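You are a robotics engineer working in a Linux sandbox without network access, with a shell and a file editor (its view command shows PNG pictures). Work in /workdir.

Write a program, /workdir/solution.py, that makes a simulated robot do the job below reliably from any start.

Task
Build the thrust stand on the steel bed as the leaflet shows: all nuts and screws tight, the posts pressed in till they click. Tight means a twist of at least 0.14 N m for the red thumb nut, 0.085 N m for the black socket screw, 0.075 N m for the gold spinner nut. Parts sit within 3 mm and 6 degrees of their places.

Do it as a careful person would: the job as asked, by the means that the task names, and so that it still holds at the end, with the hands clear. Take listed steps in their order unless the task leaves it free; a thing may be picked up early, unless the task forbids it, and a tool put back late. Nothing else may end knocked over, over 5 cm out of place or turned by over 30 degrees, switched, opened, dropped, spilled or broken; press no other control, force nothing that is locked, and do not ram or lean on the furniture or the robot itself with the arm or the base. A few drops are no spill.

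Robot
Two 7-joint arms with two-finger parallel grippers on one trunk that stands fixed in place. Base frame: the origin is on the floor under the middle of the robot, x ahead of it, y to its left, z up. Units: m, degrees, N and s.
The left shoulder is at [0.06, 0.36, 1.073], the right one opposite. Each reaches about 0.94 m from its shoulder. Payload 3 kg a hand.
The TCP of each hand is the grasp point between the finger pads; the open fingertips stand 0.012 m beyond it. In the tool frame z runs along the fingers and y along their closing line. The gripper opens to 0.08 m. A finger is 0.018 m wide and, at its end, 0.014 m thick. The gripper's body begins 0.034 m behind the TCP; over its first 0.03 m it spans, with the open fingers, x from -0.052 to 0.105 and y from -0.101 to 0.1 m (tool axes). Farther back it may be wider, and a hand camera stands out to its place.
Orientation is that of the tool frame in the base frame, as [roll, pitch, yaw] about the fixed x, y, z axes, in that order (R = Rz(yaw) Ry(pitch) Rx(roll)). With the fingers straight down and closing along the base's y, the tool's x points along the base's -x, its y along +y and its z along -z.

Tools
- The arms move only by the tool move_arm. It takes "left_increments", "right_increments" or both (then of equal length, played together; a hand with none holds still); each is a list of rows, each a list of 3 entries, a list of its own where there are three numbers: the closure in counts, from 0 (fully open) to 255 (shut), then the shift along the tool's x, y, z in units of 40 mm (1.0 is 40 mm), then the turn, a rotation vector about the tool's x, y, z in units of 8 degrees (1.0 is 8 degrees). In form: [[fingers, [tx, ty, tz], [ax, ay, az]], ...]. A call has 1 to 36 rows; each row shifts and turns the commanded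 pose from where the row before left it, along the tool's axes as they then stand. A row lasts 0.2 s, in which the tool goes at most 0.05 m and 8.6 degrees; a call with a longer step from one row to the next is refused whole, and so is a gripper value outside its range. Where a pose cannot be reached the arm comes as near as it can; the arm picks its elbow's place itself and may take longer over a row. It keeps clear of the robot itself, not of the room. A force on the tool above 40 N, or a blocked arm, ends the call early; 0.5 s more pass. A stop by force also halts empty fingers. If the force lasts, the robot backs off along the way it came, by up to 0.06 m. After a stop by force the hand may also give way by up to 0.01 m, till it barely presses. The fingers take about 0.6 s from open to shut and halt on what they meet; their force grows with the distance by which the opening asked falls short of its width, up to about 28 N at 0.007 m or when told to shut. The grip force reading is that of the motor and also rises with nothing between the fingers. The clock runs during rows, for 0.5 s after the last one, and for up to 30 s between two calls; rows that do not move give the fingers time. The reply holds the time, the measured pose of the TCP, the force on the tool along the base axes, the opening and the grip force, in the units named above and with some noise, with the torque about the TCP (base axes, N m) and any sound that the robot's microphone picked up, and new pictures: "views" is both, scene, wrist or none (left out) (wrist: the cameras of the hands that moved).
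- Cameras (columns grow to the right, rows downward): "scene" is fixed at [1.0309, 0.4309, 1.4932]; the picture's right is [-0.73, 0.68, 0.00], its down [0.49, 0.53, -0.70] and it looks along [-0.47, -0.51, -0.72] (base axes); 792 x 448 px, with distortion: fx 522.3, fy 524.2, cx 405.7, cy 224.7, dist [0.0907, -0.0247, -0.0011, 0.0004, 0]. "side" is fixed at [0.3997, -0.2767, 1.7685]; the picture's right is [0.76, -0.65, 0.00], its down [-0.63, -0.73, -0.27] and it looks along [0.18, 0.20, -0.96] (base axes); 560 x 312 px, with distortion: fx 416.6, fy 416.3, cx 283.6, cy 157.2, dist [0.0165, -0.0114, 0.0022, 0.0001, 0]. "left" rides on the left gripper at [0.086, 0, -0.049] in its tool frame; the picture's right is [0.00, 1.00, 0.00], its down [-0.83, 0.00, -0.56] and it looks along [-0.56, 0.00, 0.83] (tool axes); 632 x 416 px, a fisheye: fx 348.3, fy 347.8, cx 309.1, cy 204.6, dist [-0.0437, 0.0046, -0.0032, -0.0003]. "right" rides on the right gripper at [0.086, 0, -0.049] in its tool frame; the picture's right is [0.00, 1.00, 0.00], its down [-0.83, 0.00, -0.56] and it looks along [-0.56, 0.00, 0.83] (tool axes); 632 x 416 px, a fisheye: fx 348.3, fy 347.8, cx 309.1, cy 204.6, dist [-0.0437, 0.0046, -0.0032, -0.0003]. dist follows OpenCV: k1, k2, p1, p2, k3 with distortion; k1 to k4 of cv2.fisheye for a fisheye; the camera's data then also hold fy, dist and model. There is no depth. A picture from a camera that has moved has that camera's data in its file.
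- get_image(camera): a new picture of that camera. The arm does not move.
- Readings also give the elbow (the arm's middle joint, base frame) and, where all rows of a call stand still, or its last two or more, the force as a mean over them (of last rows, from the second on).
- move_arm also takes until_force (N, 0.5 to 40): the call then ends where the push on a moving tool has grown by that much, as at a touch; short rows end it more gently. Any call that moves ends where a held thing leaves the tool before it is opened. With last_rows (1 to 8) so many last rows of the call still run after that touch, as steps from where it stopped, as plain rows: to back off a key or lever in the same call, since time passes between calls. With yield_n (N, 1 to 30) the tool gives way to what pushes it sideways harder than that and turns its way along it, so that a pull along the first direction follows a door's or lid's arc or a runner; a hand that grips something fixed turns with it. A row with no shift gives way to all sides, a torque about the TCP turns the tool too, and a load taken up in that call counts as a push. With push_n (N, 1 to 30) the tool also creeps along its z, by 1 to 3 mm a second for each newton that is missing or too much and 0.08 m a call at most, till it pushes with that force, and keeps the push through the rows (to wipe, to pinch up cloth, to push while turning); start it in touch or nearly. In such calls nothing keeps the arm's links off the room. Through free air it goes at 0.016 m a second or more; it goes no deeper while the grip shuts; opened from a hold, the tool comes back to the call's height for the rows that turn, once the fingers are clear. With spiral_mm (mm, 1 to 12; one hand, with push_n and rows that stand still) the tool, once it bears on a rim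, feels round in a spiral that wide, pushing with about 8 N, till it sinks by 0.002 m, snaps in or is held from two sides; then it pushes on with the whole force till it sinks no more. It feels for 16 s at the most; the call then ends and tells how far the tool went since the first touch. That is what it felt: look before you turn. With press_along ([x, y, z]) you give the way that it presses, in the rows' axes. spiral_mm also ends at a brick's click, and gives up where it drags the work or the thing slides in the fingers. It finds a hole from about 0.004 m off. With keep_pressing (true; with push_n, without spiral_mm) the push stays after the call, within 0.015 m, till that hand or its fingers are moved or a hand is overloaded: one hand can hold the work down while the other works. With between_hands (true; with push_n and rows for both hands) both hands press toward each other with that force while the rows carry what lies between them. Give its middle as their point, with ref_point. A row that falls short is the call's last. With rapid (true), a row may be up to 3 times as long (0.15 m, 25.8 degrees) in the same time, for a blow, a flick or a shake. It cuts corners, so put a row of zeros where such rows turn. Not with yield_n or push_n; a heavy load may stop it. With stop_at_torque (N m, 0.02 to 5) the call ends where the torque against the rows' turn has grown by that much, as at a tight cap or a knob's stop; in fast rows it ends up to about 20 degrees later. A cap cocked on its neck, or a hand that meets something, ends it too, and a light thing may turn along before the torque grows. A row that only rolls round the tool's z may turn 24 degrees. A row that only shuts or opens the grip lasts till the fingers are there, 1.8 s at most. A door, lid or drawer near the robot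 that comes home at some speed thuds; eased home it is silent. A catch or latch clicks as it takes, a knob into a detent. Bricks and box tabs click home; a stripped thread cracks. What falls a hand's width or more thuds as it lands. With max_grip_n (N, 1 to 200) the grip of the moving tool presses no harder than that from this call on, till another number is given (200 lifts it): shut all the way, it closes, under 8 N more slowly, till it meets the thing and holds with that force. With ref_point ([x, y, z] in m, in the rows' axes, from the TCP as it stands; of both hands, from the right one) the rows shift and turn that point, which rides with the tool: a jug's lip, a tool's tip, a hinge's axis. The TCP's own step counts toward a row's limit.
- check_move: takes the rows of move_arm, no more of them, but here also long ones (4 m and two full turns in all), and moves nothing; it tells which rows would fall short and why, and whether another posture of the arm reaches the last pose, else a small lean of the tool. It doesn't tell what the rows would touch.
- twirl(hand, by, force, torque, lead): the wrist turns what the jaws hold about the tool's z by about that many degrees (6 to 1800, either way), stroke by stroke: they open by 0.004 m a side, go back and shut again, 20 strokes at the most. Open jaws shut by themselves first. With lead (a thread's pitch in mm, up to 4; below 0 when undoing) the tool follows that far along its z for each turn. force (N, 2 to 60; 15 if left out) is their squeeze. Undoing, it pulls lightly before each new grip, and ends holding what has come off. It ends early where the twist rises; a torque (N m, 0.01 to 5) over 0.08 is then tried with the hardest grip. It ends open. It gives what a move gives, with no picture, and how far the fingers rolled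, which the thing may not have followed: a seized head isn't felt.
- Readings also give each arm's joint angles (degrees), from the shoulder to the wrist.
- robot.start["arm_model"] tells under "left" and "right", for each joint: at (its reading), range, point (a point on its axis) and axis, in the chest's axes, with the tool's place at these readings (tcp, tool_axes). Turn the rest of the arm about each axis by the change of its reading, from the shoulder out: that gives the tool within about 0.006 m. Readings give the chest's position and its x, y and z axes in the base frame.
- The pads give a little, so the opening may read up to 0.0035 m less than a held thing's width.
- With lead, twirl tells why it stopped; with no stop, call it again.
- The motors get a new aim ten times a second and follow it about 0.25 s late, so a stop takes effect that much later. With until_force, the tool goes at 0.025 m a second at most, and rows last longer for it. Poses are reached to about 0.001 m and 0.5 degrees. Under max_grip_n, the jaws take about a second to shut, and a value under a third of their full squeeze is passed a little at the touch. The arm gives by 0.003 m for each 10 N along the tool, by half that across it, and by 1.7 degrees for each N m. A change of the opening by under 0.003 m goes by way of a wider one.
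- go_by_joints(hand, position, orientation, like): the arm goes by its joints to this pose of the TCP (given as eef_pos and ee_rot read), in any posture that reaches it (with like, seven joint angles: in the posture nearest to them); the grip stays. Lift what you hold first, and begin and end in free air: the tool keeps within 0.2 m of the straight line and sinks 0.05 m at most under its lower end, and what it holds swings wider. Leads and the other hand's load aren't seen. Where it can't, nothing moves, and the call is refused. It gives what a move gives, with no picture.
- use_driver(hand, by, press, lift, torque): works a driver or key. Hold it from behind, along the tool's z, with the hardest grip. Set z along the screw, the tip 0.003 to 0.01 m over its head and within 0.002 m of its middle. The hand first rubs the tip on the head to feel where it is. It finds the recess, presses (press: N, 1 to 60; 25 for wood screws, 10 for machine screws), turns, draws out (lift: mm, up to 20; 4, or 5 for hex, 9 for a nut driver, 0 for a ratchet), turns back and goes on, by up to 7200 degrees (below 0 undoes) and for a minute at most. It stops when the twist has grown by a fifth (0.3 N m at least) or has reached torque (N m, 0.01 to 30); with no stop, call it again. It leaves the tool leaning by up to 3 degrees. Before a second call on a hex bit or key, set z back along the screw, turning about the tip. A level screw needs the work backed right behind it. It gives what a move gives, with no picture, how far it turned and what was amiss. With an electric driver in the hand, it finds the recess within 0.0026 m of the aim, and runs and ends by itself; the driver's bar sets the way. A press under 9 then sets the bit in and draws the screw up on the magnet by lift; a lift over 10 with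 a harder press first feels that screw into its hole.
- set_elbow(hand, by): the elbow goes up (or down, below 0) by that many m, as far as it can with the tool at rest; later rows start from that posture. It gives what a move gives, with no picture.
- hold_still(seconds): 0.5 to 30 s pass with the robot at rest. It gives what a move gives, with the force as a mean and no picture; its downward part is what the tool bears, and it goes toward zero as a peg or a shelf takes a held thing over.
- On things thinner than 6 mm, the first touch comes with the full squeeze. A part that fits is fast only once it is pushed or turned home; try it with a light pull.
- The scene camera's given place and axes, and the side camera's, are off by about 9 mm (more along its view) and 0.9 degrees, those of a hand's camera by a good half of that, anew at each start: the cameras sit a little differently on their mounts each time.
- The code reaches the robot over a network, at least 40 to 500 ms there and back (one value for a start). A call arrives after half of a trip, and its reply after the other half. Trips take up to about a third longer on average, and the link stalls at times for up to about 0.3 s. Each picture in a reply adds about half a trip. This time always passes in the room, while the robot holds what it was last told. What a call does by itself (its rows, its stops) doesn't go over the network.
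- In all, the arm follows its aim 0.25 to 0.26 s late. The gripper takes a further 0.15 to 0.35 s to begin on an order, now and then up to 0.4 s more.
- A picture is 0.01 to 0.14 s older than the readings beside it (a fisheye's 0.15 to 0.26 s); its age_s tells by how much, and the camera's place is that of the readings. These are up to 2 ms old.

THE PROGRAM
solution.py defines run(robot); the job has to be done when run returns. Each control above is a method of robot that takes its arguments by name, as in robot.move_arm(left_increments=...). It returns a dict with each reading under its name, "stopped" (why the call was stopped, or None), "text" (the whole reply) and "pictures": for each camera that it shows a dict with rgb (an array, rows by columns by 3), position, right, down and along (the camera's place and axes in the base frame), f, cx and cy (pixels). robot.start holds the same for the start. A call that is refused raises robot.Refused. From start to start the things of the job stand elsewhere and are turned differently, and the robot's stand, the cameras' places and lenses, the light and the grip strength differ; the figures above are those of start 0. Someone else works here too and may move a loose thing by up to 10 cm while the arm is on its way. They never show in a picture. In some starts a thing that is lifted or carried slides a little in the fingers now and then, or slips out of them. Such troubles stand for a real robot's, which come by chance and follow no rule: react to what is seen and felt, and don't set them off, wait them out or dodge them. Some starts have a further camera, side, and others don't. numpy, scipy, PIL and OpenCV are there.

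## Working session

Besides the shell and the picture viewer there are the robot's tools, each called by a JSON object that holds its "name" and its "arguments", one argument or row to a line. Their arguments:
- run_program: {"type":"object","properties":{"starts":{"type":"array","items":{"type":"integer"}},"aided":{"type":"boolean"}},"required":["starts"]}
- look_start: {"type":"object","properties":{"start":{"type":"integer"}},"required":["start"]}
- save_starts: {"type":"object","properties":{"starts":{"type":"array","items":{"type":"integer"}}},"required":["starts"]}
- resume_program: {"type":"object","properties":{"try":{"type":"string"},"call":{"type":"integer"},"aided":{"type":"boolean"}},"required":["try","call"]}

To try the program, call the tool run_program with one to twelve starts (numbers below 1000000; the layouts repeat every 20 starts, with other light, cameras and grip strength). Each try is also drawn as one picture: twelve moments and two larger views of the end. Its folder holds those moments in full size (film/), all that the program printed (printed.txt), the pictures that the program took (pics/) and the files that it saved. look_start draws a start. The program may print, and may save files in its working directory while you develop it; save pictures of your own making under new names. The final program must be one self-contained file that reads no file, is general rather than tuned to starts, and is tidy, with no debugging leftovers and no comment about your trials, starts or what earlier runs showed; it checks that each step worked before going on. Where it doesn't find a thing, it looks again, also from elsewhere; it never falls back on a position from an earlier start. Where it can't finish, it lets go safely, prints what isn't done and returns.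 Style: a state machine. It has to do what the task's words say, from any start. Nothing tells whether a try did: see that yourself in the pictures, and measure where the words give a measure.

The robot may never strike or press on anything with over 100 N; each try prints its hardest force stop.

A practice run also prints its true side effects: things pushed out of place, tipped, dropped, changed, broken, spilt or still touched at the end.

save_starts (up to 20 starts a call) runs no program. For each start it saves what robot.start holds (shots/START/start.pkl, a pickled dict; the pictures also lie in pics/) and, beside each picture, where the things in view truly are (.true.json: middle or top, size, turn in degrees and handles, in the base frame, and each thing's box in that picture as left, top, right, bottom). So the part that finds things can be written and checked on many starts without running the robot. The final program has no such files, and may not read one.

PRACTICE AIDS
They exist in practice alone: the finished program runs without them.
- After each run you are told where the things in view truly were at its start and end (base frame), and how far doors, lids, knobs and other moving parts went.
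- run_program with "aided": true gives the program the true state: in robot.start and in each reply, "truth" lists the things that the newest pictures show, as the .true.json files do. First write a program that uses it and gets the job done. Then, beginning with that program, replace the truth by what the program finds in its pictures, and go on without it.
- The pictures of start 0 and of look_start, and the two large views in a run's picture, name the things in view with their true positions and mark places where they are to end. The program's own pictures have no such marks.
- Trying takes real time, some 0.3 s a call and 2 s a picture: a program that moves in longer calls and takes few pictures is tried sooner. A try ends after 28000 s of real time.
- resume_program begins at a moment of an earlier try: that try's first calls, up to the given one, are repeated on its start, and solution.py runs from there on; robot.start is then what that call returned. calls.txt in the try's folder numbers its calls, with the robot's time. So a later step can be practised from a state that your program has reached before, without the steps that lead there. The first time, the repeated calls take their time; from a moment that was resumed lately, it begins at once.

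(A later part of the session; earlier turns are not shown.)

{"name": "run_program", "arguments": {
  "starts": [207,208,212,215,216,217,218,219,221,222,230,233],
  "aided": false
}}

```text
start 207: the program ran to its end; ended at 2767 s after 958 calls; force stops 0; side effects: none; picture: runs/023_start207/film.png
truly, at the start (base frame, m): brass spacer block middle [0.377, -0.198, 0.746], turned 76.0 degrees; load cell middle [0.707, -0.054, 0.753], turned -86.0 degrees; mounted motor middle [0.436, -0.314, 0.764], turned -17.0 degrees; pink propeller middle [0.628, -0.377, 0.757], turned -78.0 degrees; guard ring middle [0.713, 0.175, 0.748], turned 178.0 degrees; red thumb nut middle [0.449, -0.195, 0.747], turned 137.0 degrees; red thumb nut middle [0.384, -0.03, 0.747], turned 90.0 degrees; black socket screw middle [0.444, -0.255, 0.749], turned 91.0 degrees; black socket screw middle [0.399, -0.364, 0.749], turned 112.0 degrees; guard post middle [0.49, 0.135, 0.784], turned -90.0 degrees; guard post middle [0.49, 0.09, 0.784], turned -90.0 degrees; guard post middle [0.49, 0.045, 0.784], turned -90.0 degrees; gold spinner nut middle [0.448, -0.081, 0.751], turned -83.0 degrees; blue hex driver middle [0.508, -0.427, 0.815], turned -90.0 degrees; boxed receiver middle [0.513, 0.32, 0.748], turned -170.0 degrees; steel bed middle [0.588, -0.144, 0.768], turned -90.0 degrees
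truly, at the end (base frame, m): brass spacer block middle [0.587, -0.069, 0.756], turned 90.0 degrees; load cell middle [0.587, -0.121, 0.775], turned -90.0 degrees; mounted motor middle [0.587, -0.175, 0.8], turned 90.0 degrees; pink propeller middle [0.587, -0.175, 0.814], turned -90.0 degrees; guard ring middle [0.582, -0.172, 0.814], turned 150.0 degrees; red thumb nut middle [0.587, -0.093, 0.791], turned 121.0 degrees; red thumb nut middle [0.587, -0.046, 0.791], turned 58.0 degrees; black socket screw middle [0.587, -0.198, 0.787], turned -53.0 degrees; black socket screw middle [0.587, -0.15, 0.787], turned 6.0 degrees; guard post middle [0.518, -0.135, 0.78], turned -157.0 degrees; guard post middle [0.655, -0.135, 0.78], turned -120.0 degrees; guard post middle [0.587, -0.254, 0.78], turned -68.0 degrees; gold spinner nut middle [0.587, -0.175, 0.83], turned -149.0 degrees; blue hex driver middle [0.508, -0.427, 0.816], turned -90.0 degrees; teal mailer front wall middle [0.408, 0.59, 0.741], turned to 0.0 degrees (shut 90.0, open 0.0); teal mailer left front ear middle [0.41, 0.689, 0.741], turned to -0.0 degrees (shut 90.0, open 0.0)
truly, parts that move: teal mailer right inner wall turns from 90 (shut) to 0 (open) degrees: -0 at the start, -0 to -0 on the way, -0 at the end; teal mailer front wall turns from 90 (shut) to 0 (open) degrees: 0 at the start, 0 to 0 on the way, 0 at the end; teal mailer left front ear turns from 90 (shut) to 0 (open) degrees: -0 at the start, -0 to -0 on the way, -0 at the end
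Setback: the fingers did not get the spacer.
Setback: the screw is no longer in its hole.
Setback: the screw can't be found.
Setback: the right arm was stopped on its way: stopped in row 2 (right hand): the arm was blocked; the commanded pose is now the measured one.
Setback: the right arm was stopped on its way: stopped in row 2 (right hand): the arm was blocked; the commanded pose is now the measured one.
Setback: the right arm was stopped on its way: stopped in row 3 (right hand): the arm was blocked; the commanded pose is now the measured one.
Setback: the right arm was stopped on its way: stopped in row 2 (right hand): the arm was blocked (forearm on something outside); the commanded pose is now the measured one.
Setback: the spinner nut has to be gripped anew.
Setback: the spinner nut has to be gripped anew.
Setback: the spinner nut has to be gripped anew.
Setback: the spinner nut has to be gripped anew.
The thrust stand is built.

start 208: the program ran to its end; ended at 1803 s after 624 calls; force stops 0; side effects: none; picture: runs/023_start208/film.png
truly, at the start (base frame, m): brass spacer block middle [0.477, -0.357, 0.746], turned 81.0 degrees; load cell middle [0.473, -0.183, 0.753], turned -91.0 degrees; mounted motor middle [0.471, -0.534, 0.764], turned -53.0 degrees; pink propeller middle [0.678, -0.477, 0.757], turned -78.0 degrees; guard ring middle [0.678, 0.017, 0.748], turned -144.0 degrees; red thumb nut middle [0.523, -0.151, 0.747], turned 119.0 degrees; red thumb nut middle [0.524, -0.288, 0.747], turned -30.0 degrees; black socket screw middle [0.423, -0.372, 0.749], turned -71.0 degrees; black socket screw middle [0.758, -0.219, 0.749], turned 86.0 degrees; guard post middle [0.54, 0.035, 0.784], turned -90.0 degrees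; guard post middle [0.54, -0.01, 0.784], turned -90.0 degrees; guard post middle [0.54, -0.055, 0.784], turned -90.0 degrees; gold spinner nut middle [0.622, -0.488, 0.751], turned 149.0 degrees; blue hex driver middle [0.558, -0.527, 0.815], turned -90.0 degrees; steel bed middle [0.638, -0.244, 0.768], turned -90.0 degrees; boxed receiver middle [0.563, 0.22, 0.748], turned -170.0 degrees
truly, at the end (base frame, m): brass spacer block middle [0.637, -0.169, 0.756], turned 90.0 degrees; load cell middle [0.638, -0.221, 0.775], turned -89.0 degrees; mounted motor middle [0.638, -0.275, 0.8], turned -90.0 degrees; pink propeller middle [0.638, -0.274, 0.814], turned -90.0 degrees; guard ring middle [0.632, -0.272, 0.814], turned 150.0 degrees; red thumb nut middle [0.637, -0.193, 0.791], turned 82.0 degrees; red thumb nut middle [0.637, -0.146, 0.791], turned -40.0 degrees; black socket screw middle [0.638, -0.251, 0.787], turned 164.0 degrees; black socket screw middle [0.638, -0.299, 0.787], turned 162.0 degrees; guard post middle [0.569, -0.235, 0.78], turned -97.0 degrees; guard post middle [0.705, -0.235, 0.78], turned -120.0 degrees; guard post middle [0.637, -0.354, 0.78], turned -82.0 degrees; gold spinner nut middle [0.638, -0.275, 0.83], turned 8.0 degrees; blue hex driver middle [0.558, -0.527, 0.815], turned -90.0 degrees; steel bed middle [0.637, -0.244, 0.768], turned -90.0 degrees
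truly, parts that move: teal mailer right inner wall turns from 90 (shut) to 0 (open) degrees: -0 at the start, -0 to -0 on the way, -0 at the end; teal mailer left front ear turns from 90 (shut) to 0 (open) degrees: -0 at the start, -0 to -0 on the way, -0 at the end
Setback: the driver has not turned the screw.
The thrust stand is built.

start 212: the program ran to its end; ended at 2240 s after 762 calls; force stops 0; side effects: none; picture: runs/023_start212/film.png
truly, at the start (base frame, m): brass spacer block middle [0.412, -0.015, 0.746], turned 137.0 degrees; load cell middle [0.45, -0.16, 0.753], turned -94.0 degrees; mounted motor middle [0.561, -0.42, 0.764], turned 70.0 degrees; pink propeller middle [0.628, -0.377, 0.757], turned -78.0 degrees; guard ring middle [0.63, 0.114, 0.748], turned -97.0 degrees; red thumb nut middle [0.422, 0.062, 0.747], turned 178.0 degrees; red thumb nut middle [0.386, -0.094, 0.747], turned -130.0 degrees; black socket screw middle [0.455, -0.306, 0.749], turned 84.0 degrees; black socket screw middle [0.718, -0.083, 0.749], turned -22.0 degrees; guard post middle [0.49, 0.135, 0.784], turned -90.0 degrees; guard post middle [0.49, 0.09, 0.784], turned -90.0 degrees; guard post middle [0.49, 0.045, 0.784], turned -90.0 degrees; gold spinner nut middle [0.7, -0.285, 0.751], turned 13.0 degrees; blue hex driver middle [0.508, -0.427, 0.815], turned -90.0 degrees; boxed receiver middle [0.513, 0.32, 0.748], turned -170.0 degrees; steel bed middle [0.588, -0.145, 0.768], turned -90.0 degrees
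truly, at the end (base frame, m): brass spacer block middle [0.586, -0.07, 0.756], turned 90.0 degrees; load cell middle [0.587, -0.121, 0.775], turned -89.0 degrees; mounted motor middle [0.588, -0.175, 0.8], turned 91.0 degrees; pink propeller middle [0.588, -0.175, 0.814], turned -89.0 degrees; guard ring middle [0.587, -0.181, 0.814], turned -89.0 degrees; red thumb nut middle [0.586, -0.093, 0.791], turned 135.0 degrees; red thumb nut middle [0.585, -0.046, 0.791], turned -158.0 degrees; black socket screw middle [0.588, -0.151, 0.787], turned -27.0 degrees; black socket screw middle [0.589, -0.199, 0.787], turned -63.0 degrees; guard post middle [0.518, -0.136, 0.78], turned -120.0 degrees; guard post middle [0.655, -0.135, 0.78], turned -81.0 degrees; guard post middle [0.588, -0.254, 0.78], turned -118.0 degrees; gold spinner nut middle [0.588, -0.175, 0.83], turned -158.0 degrees; blue hex driver middle [0.508, -0.427, 0.815], turned -90.0 degrees; teal mailer front wall middle [0.408, 0.59, 0.741], turned to 0.0 degrees (shut 90.0, open 0.0); steel bed middle [0.587, -0.144, 0.768], turned -89.0 degrees
truly, parts that move: teal mailer front wall turns from 90 (shut) to 0 (open) degrees: 0 at the start, 0 to 0 on the way, 0 at the end; teal mailer right inner wall turns from 90 (shut) to 0 (open) degrees: -0 at the start, -0 to -0 on the way, -0 at the end; teal mailer left front ear turns from 90 (shut) to 0 (open) degrees: -0 at the start, -0 to -0 on the way, -0 at the end
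Setback: the motor has slipped out of the fingers.
Setback: the fingers did not get the screw.
Setback: the propeller is not seen at its place.
The thrust stand is built.

start 215: the program ran to its end; ended at 2028 s after 706 calls; force stops 0; side effects: none; picture: runs/023_start215/film.png
truly, at the start (base frame, m): brass spacer block middle [0.418, 0.064, 0.746], turned -117.0 degrees; load cell middle [0.498, -0.109, 0.753], turned -80.0 degrees; mounted motor middle [0.611, -0.468, 0.764], turned -64.0 degrees; pink propeller middle [0.678, -0.377, 0.757], turned -78.0 degrees; guard ring middle [0.691, 0.1, 0.748], turned -4.0 degrees; red thumb nut middle [0.441, 0.142, 0.747], turned 17.0 degrees; red thumb nut middle [0.454, 0.203, 0.747], turned 27.0 degrees; black socket screw middle [0.424, -0.419, 0.749], turned 38.0 degrees; black socket screw middle [0.494, -0.466, 0.749], turned 20.0 degrees; guard post middle [0.54, 0.135, 0.784], turned -90.0 degrees; guard post middle [0.54, 0.09, 0.784], turned -90.0 degrees; guard post middle [0.54, 0.045, 0.784], turned -90.0 degrees; gold spinner nut middle [0.407, -0.385, 0.751], turned -8.0 degrees; blue hex driver middle [0.558, -0.427, 0.815], turned -90.0 degrees; boxed receiver middle [0.563, 0.32, 0.748], turned -170.0 degrees; teal mailer right inner wall middle [0.531, 0.415, 0.741], turned to -0.0 degrees (shut 90.0, open 0.0)
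truly, at the end (base frame, m): brass spacer block middle [0.637, -0.07, 0.756], turned -90.0 degrees; load cell middle [0.637, -0.121, 0.775], turned -89.0 degrees; mounted motor middle [0.638, -0.174, 0.8], turned 91.0 degrees; pink propeller middle [0.637, -0.174, 0.814], turned -90.0 degrees; guard ring middle [0.642, -0.172, 0.814], turned 30.0 degrees; red thumb nut middle [0.636, -0.093, 0.791], turned -21.0 degrees; red thumb nut middle [0.636, -0.046, 0.791], turned -31.0 degrees; guard post middle [0.568, -0.136, 0.78], turned -120.0 degrees; guard post middle [0.705, -0.135, 0.78], turned -82.0 degrees; guard post middle [0.637, -0.254, 0.78], turned 172.0 degrees; gold spinner nut middle [0.638, -0.174, 0.83], turned -125.0 degrees; blue hex driver middle [0.558, -0.427, 0.815], turned -90.0 degrees; teal mailer front wall middle [0.458, 0.59, 0.741], turned to 0.0 degrees (shut 90.0, open 0.0); teal mailer left front ear middle [0.46, 0.689, 0.741], turned to -0.0 degrees (shut 90.0, open 0.0); steel bed middle [0.637, -0.144, 0.768], turned -90.0 degrees
truly, parts that move: teal mailer right inner wall turns from 90 (shut) to 0 (open) degrees: -0 at the start, -0 to -0 on the way, -0 at the end; teal mailer front wall turns from 90 (shut) to 0 (open) degrees: 0 at the start, 0 to 0 on the way, 0 at the end; teal mailer right wall top turns from 90 (shut) to 0 (open) degrees: -0 at the start, -0 to -0 on the way, -0 at the end; teal mailer left front ear turns from 90 (shut) to 0 (open) degrees: -0 at the start, -0 to -0 on the way, -0 at the end
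Setback: the spacer has slipped out of the fingers.
Setback: the thumb nut has slipped out of the fingers.
Setback: the driver has slipped out of the fingers.
Setback: the right arm was stopped on its way: stopped in row 1 (right hand): the held thing left the tool; the commanded pose is now the measured one.
Setback: the driver has not turned the screw.
The thrust stand is built.

start 216: the program ran to its end; ended at 1964 s after 678 calls; force stops 1, the hardest at 40 N; side effects: none; picture: runs/023_start216/film.png
truly, at the start (base frame, m): brass spacer block middle [0.442, 0.063, 0.746], turned 112.0 degrees; load cell middle [0.481, -0.078, 0.753], turned -100.0 degrees; mounted motor middle [0.454, -0.251, 0.764], turned 65.0 degrees; pink propeller middle [0.678, -0.377, 0.757], turned -78.0 degrees; guard ring middle [0.736, 0.156, 0.748], turned -14.0 degrees; red thumb nut middle [0.421, -0.154, 0.747], turned -68.0 degrees; red thumb nut middle [0.586, 0.081, 0.747], turned 152.0 degrees; black socket screw middle [0.505, -0.341, 0.749], turned -68.0 degrees; black socket screw middle [0.433, -0.498, 0.749], turned 122.0 degrees; guard post middle [0.54, 0.135, 0.784], turned -90.0 degrees; guard post middle [0.54, 0.09, 0.784], turned -90.0 degrees; guard post middle [0.54, 0.045, 0.784], turned -90.0 degrees; gold spinner nut middle [0.619, -0.502, 0.751], turned 103.0 degrees; blue hex driver middle [0.558, -0.427, 0.815], turned -90.0 degrees; boxed receiver middle [0.563, 0.32, 0.748], turned -170.0 degrees; steel bed middle [0.638, -0.145, 0.768], turned -90.0 degrees
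truly, at the end (base frame, m): brass spacer block middle [0.637, -0.07, 0.756], turned 90.0 degrees; load cell middle [0.637, -0.122, 0.775], turned -90.0 degrees; mounted motor middle [0.637, -0.175, 0.8], turned 90.0 degrees; pink propeller middle [0.637, -0.176, 0.814], turned -90.0 degrees; guard ring middle [0.636, -0.182, 0.814], turned -90.0 degrees; red thumb nut middle [0.637, -0.046, 0.791], turned -94.0 degrees; red thumb nut middle [0.637, -0.093, 0.791], turned 116.0 degrees; black socket screw middle [0.637, -0.152, 0.787], turned 92.0 degrees; guard post middle [0.568, -0.136, 0.78], turned -143.0 degrees; guard post middle [0.705, -0.136, 0.78], turned -128.0 degrees; guard post middle [0.636, -0.254, 0.78], turned -76.0 degrees; gold spinner nut middle [0.637, -0.175, 0.83], turned -40.0 degrees; blue hex driver middle [0.558, -0.427, 0.815], turned -90.0 degrees; teal mailer front wall middle [0.458, 0.59, 0.741], turned to 0.0 degrees (shut 90.0, open 0.0); teal mailer left front ear middle [0.46, 0.689, 0.741], turned to -0.0 degrees (shut 90.0, open 0.0)
truly, parts that move: teal mailer front wall turns from 90 (shut) to 0 (open) degrees: 0 at the start, 0 to 0 on the way, 0 at the end; teal mailer right inner wall turns from 90 (shut) to 0 (open) degrees: -0 at the start, -0 to -0 on the way, -0 at the end; teal mailer left front ear turns from 90 (shut) to 0 (open) degrees: -0 at the start, -0 to -0 on the way, -0 at the end
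Setback: the driver has not turned the screw.
Setback: the spinner nut has to be gripped anew.
Setback: the spinner nut has to be gripped anew.
The thrust stand is built.

start 217: the program ran to its end; ended at 2332 s after 816 calls; force stops 0; side effects: none; picture: runs/023_start217/film.png
truly, at the start (base frame, m): brass spacer block middle [0.38, 0.015, 0.746], turned -110.0 degrees; load cell middle [0.428, -0.113, 0.753], turned -130.0 degrees; mounted motor middle [0.411, -0.363, 0.764], turned -156.0 degrees; pink propeller middle [0.628, -0.427, 0.757], turned -78.0 degrees; guard ring middle [0.641, 0.069, 0.748], turned 127.0 degrees; red thumb nut middle [0.459, 0.153, 0.747], turned 94.0 degrees; red thumb nut middle [0.449, -0.216, 0.747], turned 107.0 degrees; black socket screw middle [0.742, -0.262, 0.749], turned 5.0 degrees; black socket screw middle [0.566, -0.379, 0.749], turned -62.0 degrees; guard post middle [0.49, 0.085, 0.784], turned -90.0 degrees; guard post middle [0.49, 0.04, 0.784], turned -90.0 degrees; guard post middle [0.49, -0.005, 0.784], turned -90.0 degrees; gold spinner nut middle [0.5, -0.551, 0.751], turned 142.0 degrees; blue hex driver middle [0.508, -0.477, 0.815], turned -90.0 degrees; steel bed middle [0.588, -0.194, 0.768], turned -90.0 degrees; leaflet middle [0.895, -0.178, 0.873], turned -87.0 degrees
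truly, at the end (base frame, m): brass spacer block middle [0.588, -0.121, 0.756], turned -90.0 degrees; load cell middle [0.588, -0.172, 0.775], turned -90.0 degrees; mounted motor middle [0.588, -0.225, 0.8], turned -90.0 degrees; pink propeller middle [0.588, -0.225, 0.814], turned 90.0 degrees; guard ring middle [0.581, -0.222, 0.814], turned 150.0 degrees; red thumb nut middle [0.587, -0.097, 0.791], turned 49.0 degrees; red thumb nut middle [0.587, -0.144, 0.791], turned 101.0 degrees; black socket screw middle [0.588, -0.25, 0.787], turned -142.0 degrees; black socket screw middle [0.588, -0.202, 0.787], turned 165.0 degrees; guard post middle [0.519, -0.186, 0.78], turned -142.0 degrees; guard post middle [0.656, -0.187, 0.78], turned 80.0 degrees; guard post middle [0.587, -0.305, 0.78], turned -83.0 degrees; gold spinner nut middle [0.588, -0.225, 0.83], turned 52.0 degrees; blue hex driver middle [0.508, -0.477, 0.815], turned -91.0 degrees; steel bed middle [0.587, -0.195, 0.768], turned -90.0 degrees; teal mailer front wall middle [0.408, 0.54, 0.741], turned to 0.0 degrees (shut 90.0, open 0.0)
truly, parts that move: teal mailer front wall turns from 90 (shut) to 0 (open) degrees: 0 at the start, 0 to 0 on the way, 0 at the end; teal mailer right inner wall turns from 90 (shut) to 0 (open) degrees: -0 at the start, -0 to -0 on the way, -0 at the end; teal mailer left front ear turns from 90 (shut) to 0 (open) degrees: -0 at the start, -0 to -0 on the way, -0 at the end; teal mailer right wall top turns from 90 (shut) to 0 (open) degrees: -0 at the start, -0 to -0 on the way, -0 at the end
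Setback: the fingers did not get the spacer.
Setback: the driver touched something too early.
Setback: the driver touched something too early.
Setback: the driver touched something too early.
Setback: the driver touched something too early.
Setback: the driver touched something too early.
Setback: the driver touched something too early.
Setback: the driver touched something too early.
Setback: the driver touched something too early.
Setback: the driver touched something too early.
Setback: the post has slipped out of the fingers.
Setback: the right arm was stopped on its way: stopped in row 2 (right hand): the held thing left the tool; the commanded pose is now the measured one.
The thrust stand is built.

start 218: the program ran to its end; ended at 2373 s after 783 calls; force stops 1, the hardest at 40 N; side effects: none; picture: runs/023_start218/film.png
truly, at the start (base frame, m): brass spacer block middle [0.396, -0.02, 0.746], turned -94.0 degrees; load cell middle [0.399, -0.414, 0.753], turned -114.0 degrees; mounted motor middle [0.377, -0.598, 0.764], turned -88.0 degrees; pink propeller middle [0.578, -0.577, 0.757], turned -78.0 degrees; guard ring middle [0.637, 0.009, 0.748], turned -14.0 degrees; red thumb nut middle [0.544, -0.167, 0.747], turned -82.0 degrees; red thumb nut middle [0.392, -0.225, 0.747], turned 113.0 degrees; black socket screw middle [0.386, -0.307, 0.749], turned 22.0 degrees; black socket screw middle [0.633, -0.544, 0.749], turned -172.0 degrees; guard post middle [0.44, -0.065, 0.784], turned -90.0 degrees; guard post middle [0.44, -0.11, 0.784], turned -90.0 degrees; guard post middle [0.44, -0.155, 0.784], turned -90.0 degrees; gold spinner nut middle [0.367, -0.705, 0.751], turned -78.0 degrees; blue hex driver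 middle [0.458, -0.627, 0.815], turned -90.0 degrees; boxed receiver middle [0.463, 0.12, 0.748], turned -170.0 degrees; steel bed middle [0.538, -0.344, 0.768], turned -90.0 degrees
truly, at the end (base frame, m): brass spacer block middle [0.536, -0.268, 0.756], turned -90.0 degrees; load cell middle [0.537, -0.321, 0.775], turned -89.0 degrees; mounted motor middle [0.537, -0.375, 0.8], turned -89.0 degrees; pink propeller middle [0.537, -0.375, 0.814], turned -90.0 degrees; guard ring middle [0.537, -0.381, 0.814], turned -82.0 degrees; red thumb nut middle [0.536, -0.292, 0.791], turned -142.0 degrees; red thumb nut middle [0.536, -0.245, 0.791], turned 88.0 degrees; black socket screw middle [0.537, -0.399, 0.787], turned 81.0 degrees; black socket screw middle [0.537, -0.351, 0.787], turned -40.0 degrees; guard post middle [0.468, -0.335, 0.78], turned -113.0 degrees; guard post middle [0.605, -0.334, 0.78], turned -142.0 degrees; guard post middle [0.537, -0.453, 0.78], turned -52.0 degrees; gold spinner nut middle [0.537, -0.375, 0.83], turned 121.0 degrees; steel bed middle [0.536, -0.344, 0.768], turned -90.0 degrees; blue hex driver middle [0.458, -0.627, 0.815], turned -90.0 degrees; teal mailer left inner wall middle [0.431, 0.565, 0.741], turned to -0.0 degrees (shut 90.0, open 0.0)
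truly, parts that move: teal mailer left inner wall turns from 90 (shut) to 0 (open) degrees: -0 at the start, -0 to -0 on the way, -0 at the end; teal mailer right inner wall turns from 90 (shut) to 0 (open) degrees: -0 at the start, -0 to -0 on the way, -0 at the end; teal mailer right wall top turns from 90 (shut) to 0 (open) degrees: -0 at the start, -0 to -0 on the way, -0 at the end; teal mailer right lid wing turns from 90 (shut) to 0 (open) degrees: 0 at the start, 0 to 0 on the way, 0 at the end; teal mailer right back ear turns from 90 (shut) to 0 (open) degrees: 0 at the start, 0 to 0 on the way, 0 at the end
Setback: the spinner nut has to be gripped anew.
Setback: the spinner nut has to be gripped anew.
Setback: the guard ring is not seen at its place.
The thrust stand is built.

start 219: the program ran to its end; ended at 1924 s after 629 calls; force stops 0; side effects: none; picture: runs/023_start219/film.png
truly, at the start (base frame, m): brass spacer block middle [0.443, 0.056, 0.746], turned 119.0 degrees; load cell middle [0.474, -0.168, 0.753], turned 84.0 degrees; mounted motor middle [0.474, -0.422, 0.764], turned 155.0 degrees; pink propeller middle [0.678, -0.377, 0.757], turned -78.0 degrees; guard ring middle [0.678, 0.129, 0.748], turned 113.0 degrees; red thumb nut middle [0.446, 0.211, 0.747], turned -23.0 degrees; red thumb nut middle [0.515, 0.219, 0.747], turned -52.0 degrees; black socket screw middle [0.631, -0.409, 0.749], turned -156.0 degrees; black socket screw middle [0.524, -0.151, 0.749], turned 23.0 degrees; guard post middle [0.54, 0.135, 0.784], turned -90.0 degrees; guard post middle [0.54, 0.09, 0.784], turned -90.0 degrees; guard post middle [0.54, 0.045, 0.784], turned -90.0 degrees; gold spinner nut middle [0.434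, -0.32, 0.751], turned 28.0 degrees; blue hex driver middle [0.558, -0.427, 0.815], turned -90.0 degrees; boxed receiver middle [0.563, 0.32, 0.748], turned -170.0 degrees; leaflet middle [0.919, -0.064, 0.873], turned -95.0 degrees
truly, at the end (base frame, m): brass spacer block middle [0.638, -0.07, 0.756], turned 90.0 degrees; load cell middle [0.638, -0.122, 0.775], turned -89.0 degrees; mounted motor middle [0.638, -0.175, 0.8], turned -89.0 degrees; pink propeller middle [0.638, -0.175, 0.814], turned -90.0 degrees; guard ring middle [0.632, -0.172, 0.814], turned 150.0 degrees; red thumb nut middle [0.637, -0.046, 0.791], turned -79.0 degrees; red thumb nut middle [0.637, -0.093, 0.791], turned -112.0 degrees; black socket screw middle [0.638, -0.151, 0.787], turned 41.0 degrees; black socket screw middle [0.638, -0.199, 0.787], turned 135.0 degrees; guard post middle [0.569, -0.136, 0.78], turned -142.0 degrees; guard post middle [0.706, -0.136, 0.78], turned -128.0 degrees; guard post middle [0.637, -0.254, 0.78], turned -67.0 degrees; gold spinner nut middle [0.638, -0.175, 0.83], turned 154.0 degrees; blue hex driver middle [0.558, -0.427, 0.815], turned -90.0 degrees; teal mailer front wall middle [0.458, 0.59, 0.741], turned to 0.0 degrees (shut 90.0, open 0.0); teal mailer left front ear middle [0.46, 0.689, 0.741], turned to -0.0 degrees (shut 90.0, open 0.0)
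truly, parts that move: teal mailer front wall turns from 90 (shut) to 0 (open) degrees: 0 at the start, 0 to 0 on the way, 0 at the end; teal mailer right inner wall turns from 90 (shut) to 0 (open) degrees: -0 at the start, -0 to -0 on the way, -0 at the end; teal mailer right wall top turns from 90 (shut) to 0 (open) degrees: -0 at the start, -0 to -0 on the way, -0 at the end; teal mailer left front ear turns from 90 (shut) to 0 (open) degrees: -0 at the start, -0 to -0 on the way, -0 at the end
Setback: the spinner nut has to be gripped anew.
The thrust stand is built.

start 221: the program ran to its end; ended at 2231 s after 630 calls; force stops 0; side effects: none; picture: runs/023_start221/film.png
truly, at the start (base frame, m): brass spacer block middle [0.457, 0.052, 0.746], turned 97.0 degrees; load cell middle [0.47, -0.129, 0.753], turned 95.0 degrees; mounted motor middle [0.471, -0.32, 0.764], turned 42.0 degrees; pink propeller middle [0.678, -0.377, 0.757], turned -78.0 degrees; guard ring middle [0.664, 0.164, 0.748], turned 5.0 degrees; red thumb nut middle [0.754, 0.008, 0.747], turned 48.0 degrees; red thumb nut middle [0.632, 0.041, 0.747], turned 24.0 degrees; black socket screw middle [0.517, -0.505, 0.749], turned 45.0 degrees; black socket screw middle [0.771, -0.265, 0.749], turned 125.0 degrees; guard post middle [0.54, 0.135, 0.784], turned -90.0 degrees; guard post middle [0.54, 0.09, 0.784], turned -90.0 degrees; guard post middle [0.54, 0.045, 0.784], turned -90.0 degrees; gold spinner nut middle [0.41, -0.25, 0.751], turned -141.0 degrees; blue hex driver middle [0.558, -0.427, 0.815], turned -90.0 degrees; boxed receiver middle [0.563, 0.32, 0.748], turned -170.0 degrees; steel bed middle [0.638, -0.145, 0.768], turned -90.0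 degrees
truly, at the end (base frame, m): brass spacer block middle [0.636, -0.07, 0.756], turned 90.0 degrees; load cell middle [0.636, -0.122, 0.775], turned -90.0 degrees; mounted motor middle [0.636, -0.176, 0.8], turned 90.0 degrees; pink propeller middle [0.636, -0.175, 0.814], turned -90.0 degrees; guard ring middle [0.641, -0.172, 0.814], turned 30.0 degrees; red thumb nut middle [0.635, -0.093, 0.791], turned 33.0 degrees; red thumb nut middle [0.635, -0.046, 0.791], turned -15.0 degrees; black socket screw middle [0.636, -0.152, 0.787], turned -149.0 degrees; guard post middle [0.567, -0.136, 0.78], turned -113.0 degrees; guard post middle [0.704, -0.136, 0.78], turned -82.0 degrees; guard post middle [0.636, -0.254, 0.78], turned -179.0 degrees; gold spinner nut middle [0.636, -0.176, 0.83], turned 44.0 degrees; blue hex driver middle [0.558, -0.427, 0.816], turned -90.0 degrees; teal mailer front wall middle [0.458, 0.59, 0.741], turned to 0.0 degrees (shut 90.0, open 0.0); teal mailer left front ear middle [0.46, 0.689, 0.741], turned to -0.0 degrees (shut 90.0, open 0.0)
truly, parts that move: teal mailer front wall turns from 90 (shut) to 0 (open) degrees: 0 at the start, 0 to 0 on the way, 0 at the end; teal mailer right inner wall turns from 90 (shut) to 0 (open) degrees: -0 at the start, -0 to -0 on the way, -0 at the end; teal mailer left front ear turns from 90 (shut) to 0 (open) degrees: -0 at the start, -0 to -0 on the way, -0 at the end; teal mailer right wall top turns from 90 (shut) to 0 (open) degrees: -0 at the start, -0 to -0 on the way, -0 at the end
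Setback: the driver has not turned the screw.
Setback: the driver has not turned the screw.
Setback: the driver has not turned the screw.
The thrust stand is built.

start 222: the program ran to its end; ended at 1792 s after 605 calls; force stops 0; side effects: none; picture: runs/023_start222/film.png
truly, at the start (base frame, m): brass spacer block middle [0.502, -0.104, 0.746], turned -23.0 degrees; load cell middle [0.44, -0.326, 0.753], turned -78.0 degrees; mounted motor middle [0.612, -0.427, 0.764], turned 99.0 degrees; pink propeller middle [0.678, -0.477, 0.757], turned -78.0 degrees; guard ring middle [0.679, 0.019, 0.748], turned 145.0 degrees; red thumb nut middle [0.435, 0.085, 0.747], turned -79.0 degrees; red thumb nut middle [0.454, 0.022, 0.747], turned 8.0 degrees; black socket screw middle [0.756, -0.514, 0.749], turned -147.0 degrees; black socket screw middle [0.747, -0.129, 0.749], turned -96.0 degrees; guard post middle [0.54, 0.035, 0.784], turned -90.0 degrees; guard post middle [0.54, -0.01, 0.784], turned -90.0 degrees; guard post middle [0.54, -0.055, 0.784], turned -90.0 degrees; gold spinner nut middle [0.526, -0.366, 0.751], turned 128.0 degrees; boxed receiver middle [0.563, 0.22, 0.748], turned -170.0 degrees; blue hex driver middle [0.558, -0.527, 0.815], turned -90.0 degrees; steel bed middle [0.638, -0.244, 0.768], turned -90.0 degrees
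truly, at the end (base frame, m): brass spacer block middle [0.637, -0.169, 0.756], turned -90.0 degrees; load cell middle [0.637, -0.221, 0.775], turned -90.0 degrees; mounted motor middle [0.638, -0.274, 0.8], turned 90.0 degrees; pink propeller middle [0.637, -0.274, 0.814], turned -90.0 degrees; guard ring middle [0.631, -0.271, 0.814], turned 150.0 degrees; red thumb nut middle [0.637, -0.193, 0.791], turned -143.0 degrees; red thumb nut middle [0.637, -0.146, 0.791], turned -44.0 degrees; black socket screw middle [0.638, -0.299, 0.787], turned 44.0 degrees; black socket screw middle [0.637, -0.251, 0.787], turned 97.0 degrees; guard post middle [0.568, -0.235, 0.78], turned -113.0 degrees; guard post middle [0.705, -0.236, 0.78], turned -109.0 degrees; guard post middle [0.637, -0.354, 0.78], turned -173.0 degrees; gold spinner nut middle [0.638, -0.274, 0.83], turned -36.0 degrees; blue hex driver middle [0.558, -0.527, 0.815], turned -90.0 degrees; steel bed middle [0.637, -0.245, 0.768], turned -90.0 degrees; teal mailer left front ear middle [0.46, 0.589, 0.741], turned to -0.0 degrees (shut 90.0, open 0.0)
truly, parts that move: teal mailer left front ear turns from 90 (shut) to 0 (open) degrees: -0 at the start, -0 to -0 on the way, -0 at the end; teal mailer right inner wall turns from 90 (shut) to 0 (open) degrees: -0 at the start, -0 to -0 on the way, -0 at the end; teal mailer right wall top turns from 90 (shut) to 0 (open) degrees: -0 at the start, -0 to -0 on the way, -0 at the end
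Setback: the fingers did not get the spacer.
The thrust stand is built.

start 230: the program ran to its end; ended at 1793 s after 608 calls; force stops 0; side effects: none; picture: runs/023_start230/film.png
truly, at the start (base frame, m): brass spacer block middle [0.555, 0.22, 0.746], turned -172.0 degrees; load cell middle [0.371, -0.211, 0.753], turned -118.0 degrees; mounted motor middle [0.521, -0.445, 0.764], turned -86.0 degrees; pink propeller middle [0.578, -0.377, 0.757], turned -78.0 degrees; guard ring middle [0.554, 0.105, 0.748], turned 2.0 degrees; red thumb nut middle [0.408, -0.048, 0.747], turned 53.0 degrees; red thumb nut middle [0.35, 0.079, 0.747], turned -57.0 degrees; black socket screw middle [0.351, -0.421, 0.749], turned -47.0 degrees; black socket screw middle [0.664, -0.301, 0.749], turned -173.0 degrees; guard post middle [0.44, 0.135, 0.784], turned -90.0 degrees; guard post middle [0.44, 0.09, 0.784], turned -90.0 degrees; guard post middle [0.44, 0.045, 0.784], turned -90.0 degrees; gold spinner nut middle [0.372, -0.364, 0.751], turned 144.0 degrees; blue hex driver middle [0.458, -0.427, 0.815], turned -90.0 degrees; steel bed middle [0.538, -0.144, 0.768], turned -90.0 degrees; boxed receiver middle [0.463, 0.32, 0.748], turned -170.0 degrees
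truly, at the end (base frame, m): brass spacer block middle [0.536, -0.07, 0.756], turned 90.0 degrees; load cell middle [0.536, -0.122, 0.775], turned -90.0 degrees; mounted motor middle [0.537, -0.176, 0.8], turned -90.0 degrees; pink propeller middle [0.537, -0.176, 0.814], turned -90.0 degrees; guard ring middle [0.542, -0.172, 0.814], turned 30.0 degrees; red thumb nut middle [0.536, -0.046, 0.791], turned 23.0 degrees; red thumb nut middle [0.536, -0.093, 0.791], turned -108.0 degrees; black socket screw middle [0.537, -0.2, 0.787], turned -166.0 degrees; black socket screw middle [0.537, -0.152, 0.787], turned 85.0 degrees; guard post middle [0.468, -0.136, 0.78], turned -96.0 degrees; guard post middle [0.604, -0.136, 0.78], turned -134.0 degrees; guard post middle [0.537, -0.254, 0.78], turned -60.0 degrees; gold spinner nut middle [0.537, -0.176, 0.83], turned 15.0 degrees; blue hex driver middle [0.46, -0.427, 0.816], turned -90.0 degrees; teal mailer front wall middle [0.358, 0.59, 0.741], turned to 0.0 degrees (shut 90.0, open 0.0); teal mailer left front ear middle [0.36, 0.689, 0.741], turned to -0.0 degrees (shut 90.0, open 0.0)
truly, parts that move: teal mailer front wall turns from 90 (shut) to 0 (open) degrees: 0 at the start, 0 to 0 on the way, 0 at the end; teal mailer right inner wall turns from 90 (shut) to 0 (open) degrees: -0 at the start, -0 to -0 on the way, -0 at the end; teal mailer right wall top turns from 90 (shut) to 0 (open) degrees: -0 at the start, -0 to -0 on the way, -0 at the end; teal mailer left front ear turns from 90 (shut) to 0 (open) degrees: -0 at the start, -0 to -0 on the way, -0 at the end
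The thrust stand is built.

start 233: the program ran to its end; ended at 2012 s after 684 calls; force stops 0; side effects: none; picture: runs/023_start233/film.png
truly, at the start (base frame, m): brass spacer block middle [0.419, -0.013, 0.746], turned 122.0 degrees; load cell middle [0.372, -0.162, 0.753], turned -87.0 degrees; mounted motor middle [0.451, -0.256, 0.764], turned -24.0 degrees; pink propeller middle [0.628, -0.377, 0.757], turned -78.0 degrees; guard ring middle [0.61, 0.119, 0.748], turned 8.0 degrees; red thumb nut middle [0.423, -0.093, 0.747], turned 81.0 degrees; red thumb nut middle [0.389, 0.089, 0.747], turned 115.0 degrees; black socket screw middle [0.561, -0.42, 0.749], turned -63.0 degrees; black socket screw middle [0.497, -0.51, 0.749], turned -19.0 degrees; guard post middle [0.49, 0.135, 0.784], turned -90.0 degrees; guard post middle [0.49, 0.09, 0.784], turned -90.0 degrees; guard post middle [0.49, 0.045, 0.784], turned -90.0 degrees; gold spinner nut middle [0.443, -0.142, 0.751], turned 46.0 degrees; blue hex driver middle [0.508, -0.427, 0.815], turned -90.0 degrees; boxed receiver middle [0.513, 0.32, 0.748], turned -170.0 degrees; steel bed middle [0.588, -0.145, 0.768], turned -90.0 degrees
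truly, at the end (base frame, m): brass spacer block middle [0.588, -0.069, 0.756], turned 90.0 degrees; load cell middle [0.588, -0.121, 0.775], turned -90.0 degrees; mounted motor middle [0.588, -0.175, 0.8], turned 90.0 degrees; pink propeller middle [0.588, -0.174, 0.814], turned 90.0 degrees; guard ring middle [0.593, -0.171, 0.814], turned 30.0 degrees; red thumb nut middle [0.587, -0.046, 0.791], turned 56.0 degrees; red thumb nut middle [0.587, -0.093, 0.791], turned 63.0 degrees; black socket screw middle [0.588, -0.151, 0.787], turned 147.0 degrees; guard post middle [0.519, -0.135, 0.78], turned -113.0 degrees; guard post middle [0.656, -0.135, 0.78], turned -81.0 degrees; guard post middle [0.587, -0.254, 0.78], turned -119.0 degrees; gold spinner nut middle [0.588, -0.175, 0.83], turned -161.0 degrees; blue hex driver middle [0.508, -0.427, 0.815], turned -90.0 degrees; teal mailer front wall middle [0.408, 0.59, 0.741], turned to 0.0 degrees (shut 90.0, open 0.0); steel bed middle [0.587, -0.144, 0.768], turned -90.0 degrees; teal mailer right front ear middle [0.41, 0.491, 0.741], turned to -0.0 degrees (shut 90.0, open 0.0)
truly, parts that move: teal mailer front wall turns from 90 (shut) to 0 (open) degrees: 0 at the start, 0 to 0 on the way, 0 at the end; teal mailer right inner wall turns from 90 (shut) to 0 (open) degrees: -0 at the start, -0 to -0 on the way, -0 at the end; teal mailer left front ear turns from 90 (shut) to 0 (open) degrees: -0 at the start, -0 to -0 on the way, -0 at the end; teal mailer right front ear turns from 90 (shut) to 0 (open) degrees: -0 at the start, -0 to -0 on the way, -0 at the end; teal mailer right wall top turns from 90 (shut) to 0 (open) degrees: -0 at the start, -0 to -0 on the way, -0 at the end; teal mailer right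 back ear turns from 90 (shut) to 0 (open) degrees: 0 at the start, 0 to 0 on the way, 0 at the end
Setback: the driver has not turned the screw.
Setback: the driver has not turned the screw.
The thrust stand is built.
```

```bash
cd /workdir
cmp solution.py dev/old/v20/solution_plain.py && echo same; ls runs/023_start218 runs/023_start218/film; ls runs/023_start218/pics | tail -12; cat dev/pl.py; head -c 600 runs/023_start218/calls.txt; echo; tail -25 runs/023_start218/calls.txt | cut -c1-220
```

```text
same
runs/023_start218:
calls.txt
film
film.png
pics
printed.txt
solution.py

runs/023_start218/film:
00_0s.png
01_49s.png
02_103s.png
03_166s.png
04_235s.png
05_390s.png
06_783s.png
07_1081s.png
08_1472s.png
09_1761s.png
10_2097s.png
11_2373s.png
829_right.json
829_right.png
831_right.json
831_right.png
833_right.json
833_right.png
835_right.json
835_right.png
837_right.json
837_right.png
839_right.json
839_right.png
# plain-run pictures
from lib import *
import json,sys
def plain(run):
    V=[]
    for f in sorted(glob.glob('/workdir/runs/%s/pics/*_right.png'%run)):
        d=json.load(open(f[:-3]+'json')); d['rgb']=cv2.imread(f)[...,::-1]
        v=View(d,np.eye(4),np.eye(4),0.08); v.n=int(os.path.basename(f).split('_')[0]); V.append(v)
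        cam=np.eye(4); cam[:3,:3]=np.array([[0,1,0],[-CAMERA_SIGHT[2],0,CAMERA_SIGHT[0]],CAMERA_SIGHT]).T; cam[:3,3]=CAMERA_ON_TOOL
        v.tool=v.given@inverse(cam)
    return V
def label(im,t):
    im=im.copy(); cv2.putText(im,str(t),(3,14),0,.45,(255,255,0),1,cv2.LINE_AA); return im
if __name__=='__main__':
    run=sys.argv[1]; V=plain(run)
    if len(sys.argv)==2:
        for v in V: print(v.n,ps(v.tool@turn('y',180)),end='; ')
    else:
        pt=np.array(eval(sys.argv[2]))/1e3; half=float(sys.argv[3])/1e3; a,b=map(int,sys.argv[4:6]); far=float(sys.argv[6]) if len(sys.argv)>6 else 0.3
        S=[v for v in V if a<=v.n<=b and v.holds(v.project(pt[None]))[0] and np.linalg.norm(v.pose[:3,3]-pt)<far][:24]
        mosaic([label(crop(v,pt,half*348/np.linalg.norm(v.pose[:3,3]-pt),size=260,gamma=.5),v.n) for v in S],6 if len(S)>12 else 4,'a.png'); print([v.n for v in S])
1 6.6 s move_arm
2 10.2 s move_arm
3 11.2 s move_arm
4 16.3 s move_arm
5 17.3 s move_arm
6 20.5 s move_arm
7 21.5 s move_arm
8 24.6 s move_arm
9 25.6 s move_arm
10 28.2 s move_arm
11 29.2 s move_arm
12 32.4 s move_arm
13 33.4 s move_arm
14 36.6 s move_arm
15 37.6 s move_arm
16 48.5 s move_arm
17 49.5 s move_arm
18 52.5 s move_arm
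19 53.5 s move_arm
20 54.5 s move_arm
21 58.9 s move_arm
22 59.9 s move_arm
23 63.1 s move_arm
24 64.1 s move_arm
25 68.5 s move_arm
26 69.5 s move_arm
27 70.5 s move_arm
28 73.7 s move_arm
29 74.6 s move_arm
30 76.1 s move_arm
31 78.5 s go_by_joints
32 82.0 s move_ar
759 2310.6 s move_arm
760 2311.8 s move_arm
761 2316.5 s move_arm
762 2317.5 s move_arm
763 2318.7 s move_arm
764 2320.1 s move_arm
765 2321.1 s move_arm
766 2324.6 s move_arm
767 2325.6 s move_arm
768 2327.4 s move_arm
769 2331.0 s move_arm
770 2332.0 s move_arm
771 2338.2 s move_arm
772 2339.2 s move_arm
773 2346.9 s move_arm
774 2347.9 s move_arm
775 2351.3 s move_arm
776 2352.3 s move_arm
777 2356.3 s move_arm
778 2357.3 s move_arm
779 2360.8 s move_arm
780 2361.7 s move_arm
781 2365.9 s move_arm
782 2366.9 s move_arm
783 2372.8 s move_arm
```

View /workdir/runs/023_start218/film.png

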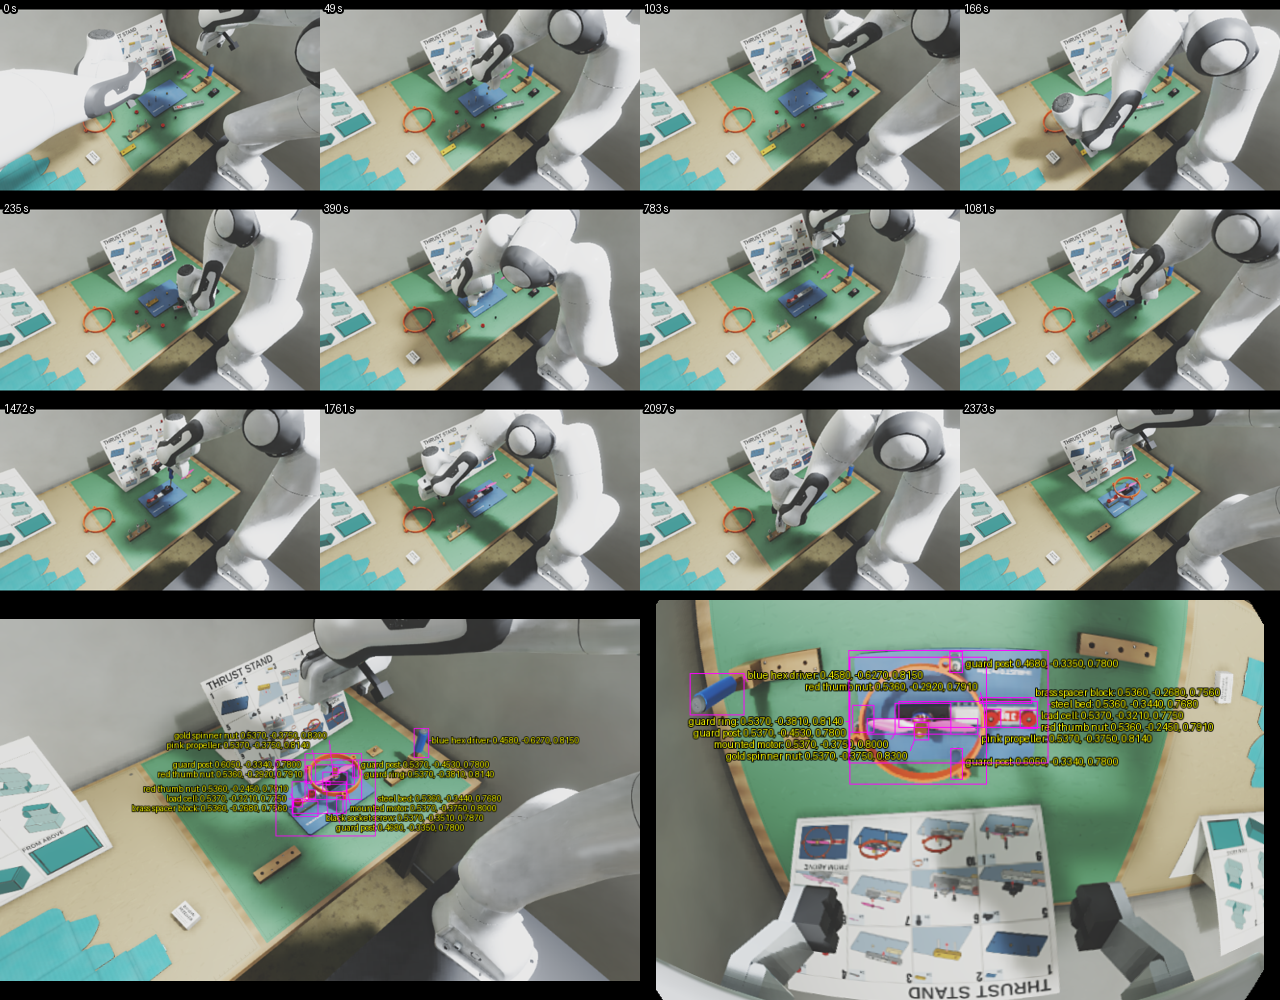

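```bash
cd /workdir/dev; python3 pl.py 023_start218 | tr ';' '\n' | tail -32; python3 pl.py 023_start218 "(537,-375,815)" 115 790 900 0.45; sed -n '/^def fit_within/,/^def [a-z_]*(/p' p3_vision.py; grep -n "_MERIT" p3_vision.py | head
```

```text
 651 (623.3,-146.9,797.0 y112.7 l0.3)
 653 (537.0,-374.3,873.0 y83.3 l0.3)
 667 (538.7,-377.0,894.1 y-147.3 l0.7)
 678 (537.9,-374.7,884.6 y14.3 l1.0)
 680 (442.0,-155.6,867.8 y43.8 l0.4)
 689 (440.1,-155.1,840.8 y45.1 l0.4)
 692 (539.8,-454.5,836.0 y83.4 l0.4)
 706 (535.4,-452.5,845.4 y82.9 l1.0)
 708 (442.2,-108.5,864.1 y135.1 l0.1)
 718 (439.7,-109.9,841.0 y135.1 l0.6)
 721 (604.3,-331.7,835.8 y83.4 l1.5)
 737 (603.3,-333.3,851.7 y82.8 l1.0)
 739 (441.7,-65.3,868.5 y120.1 l0.4)
 746 (439.5,-65.4,841.2 y119.6 l0.1)
 749 (470.9,-337.4,837.5 y98.2 l0.3)
 762 (465.8,-335.6,843.5 y97.7 l1.9)
 764 (678.6,62.8,826.0 y136.2 l0.2)
 772 (679.2,61.9,799.9 y136.3 l0.5)
 775 (598.4,-409.3,866.6 y60.0 l0.6)
 789 (602.1,-407.2,880.8 y60.5 l1.1)
 818 (576.2,-390.5,949.3 y149.8 l0.1)
 819 (576.2,-390.5,949.3 y149.8 l0.1)
 821 (577.5,-390.2,949.5 y149.8 l0.1)
 824 (543.4,-470.2,912.2 y89.9 l30.3)
 827 (622.6,-417.7,916.9 y150.0 l10.2)
 829 (476.3,-369.7,932.1 y0.1 l0.4)
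 831 (535.7,-379.6,917.4 y30.1 l9.8)
 833 (519.7,-440.0,983.0 y75.1 l0.2)
 835 (573.4,-390.3,947.3 y165.3 l0.4)
 837 (571.0,-383.7,936.7 y165.3 l0.4)
 839 (526.3,-408.7,936.2 y75.5 l0.0)
 [818, 819, 821, 824, 827, 829, 831, 833, 835, 837, 839]
def fit_within(shape, pose, views, blockers, pivot, span, doubt):
    """Searches and refines a pose, turning the shape about a point of its own."""
    pose = search(shape, pose, views, shift(*apply(pose, pivot)), span, blockers)
    pose = refine(shape, pose, views, shift(*apply(pose, pivot)), doubt, blockers)
    return merit(shape, pose, views, blockers), pose


def fit_in_fingers(shape, pose, view, contact):
131:SURE_MERIT, FAIR_MERIT, LEAST_MERIT = 0.5, 0.42, 0.3
414:    if shape is PROPELLER and best_of(fits)[0] < SURE_MERIT + 0.1:
```

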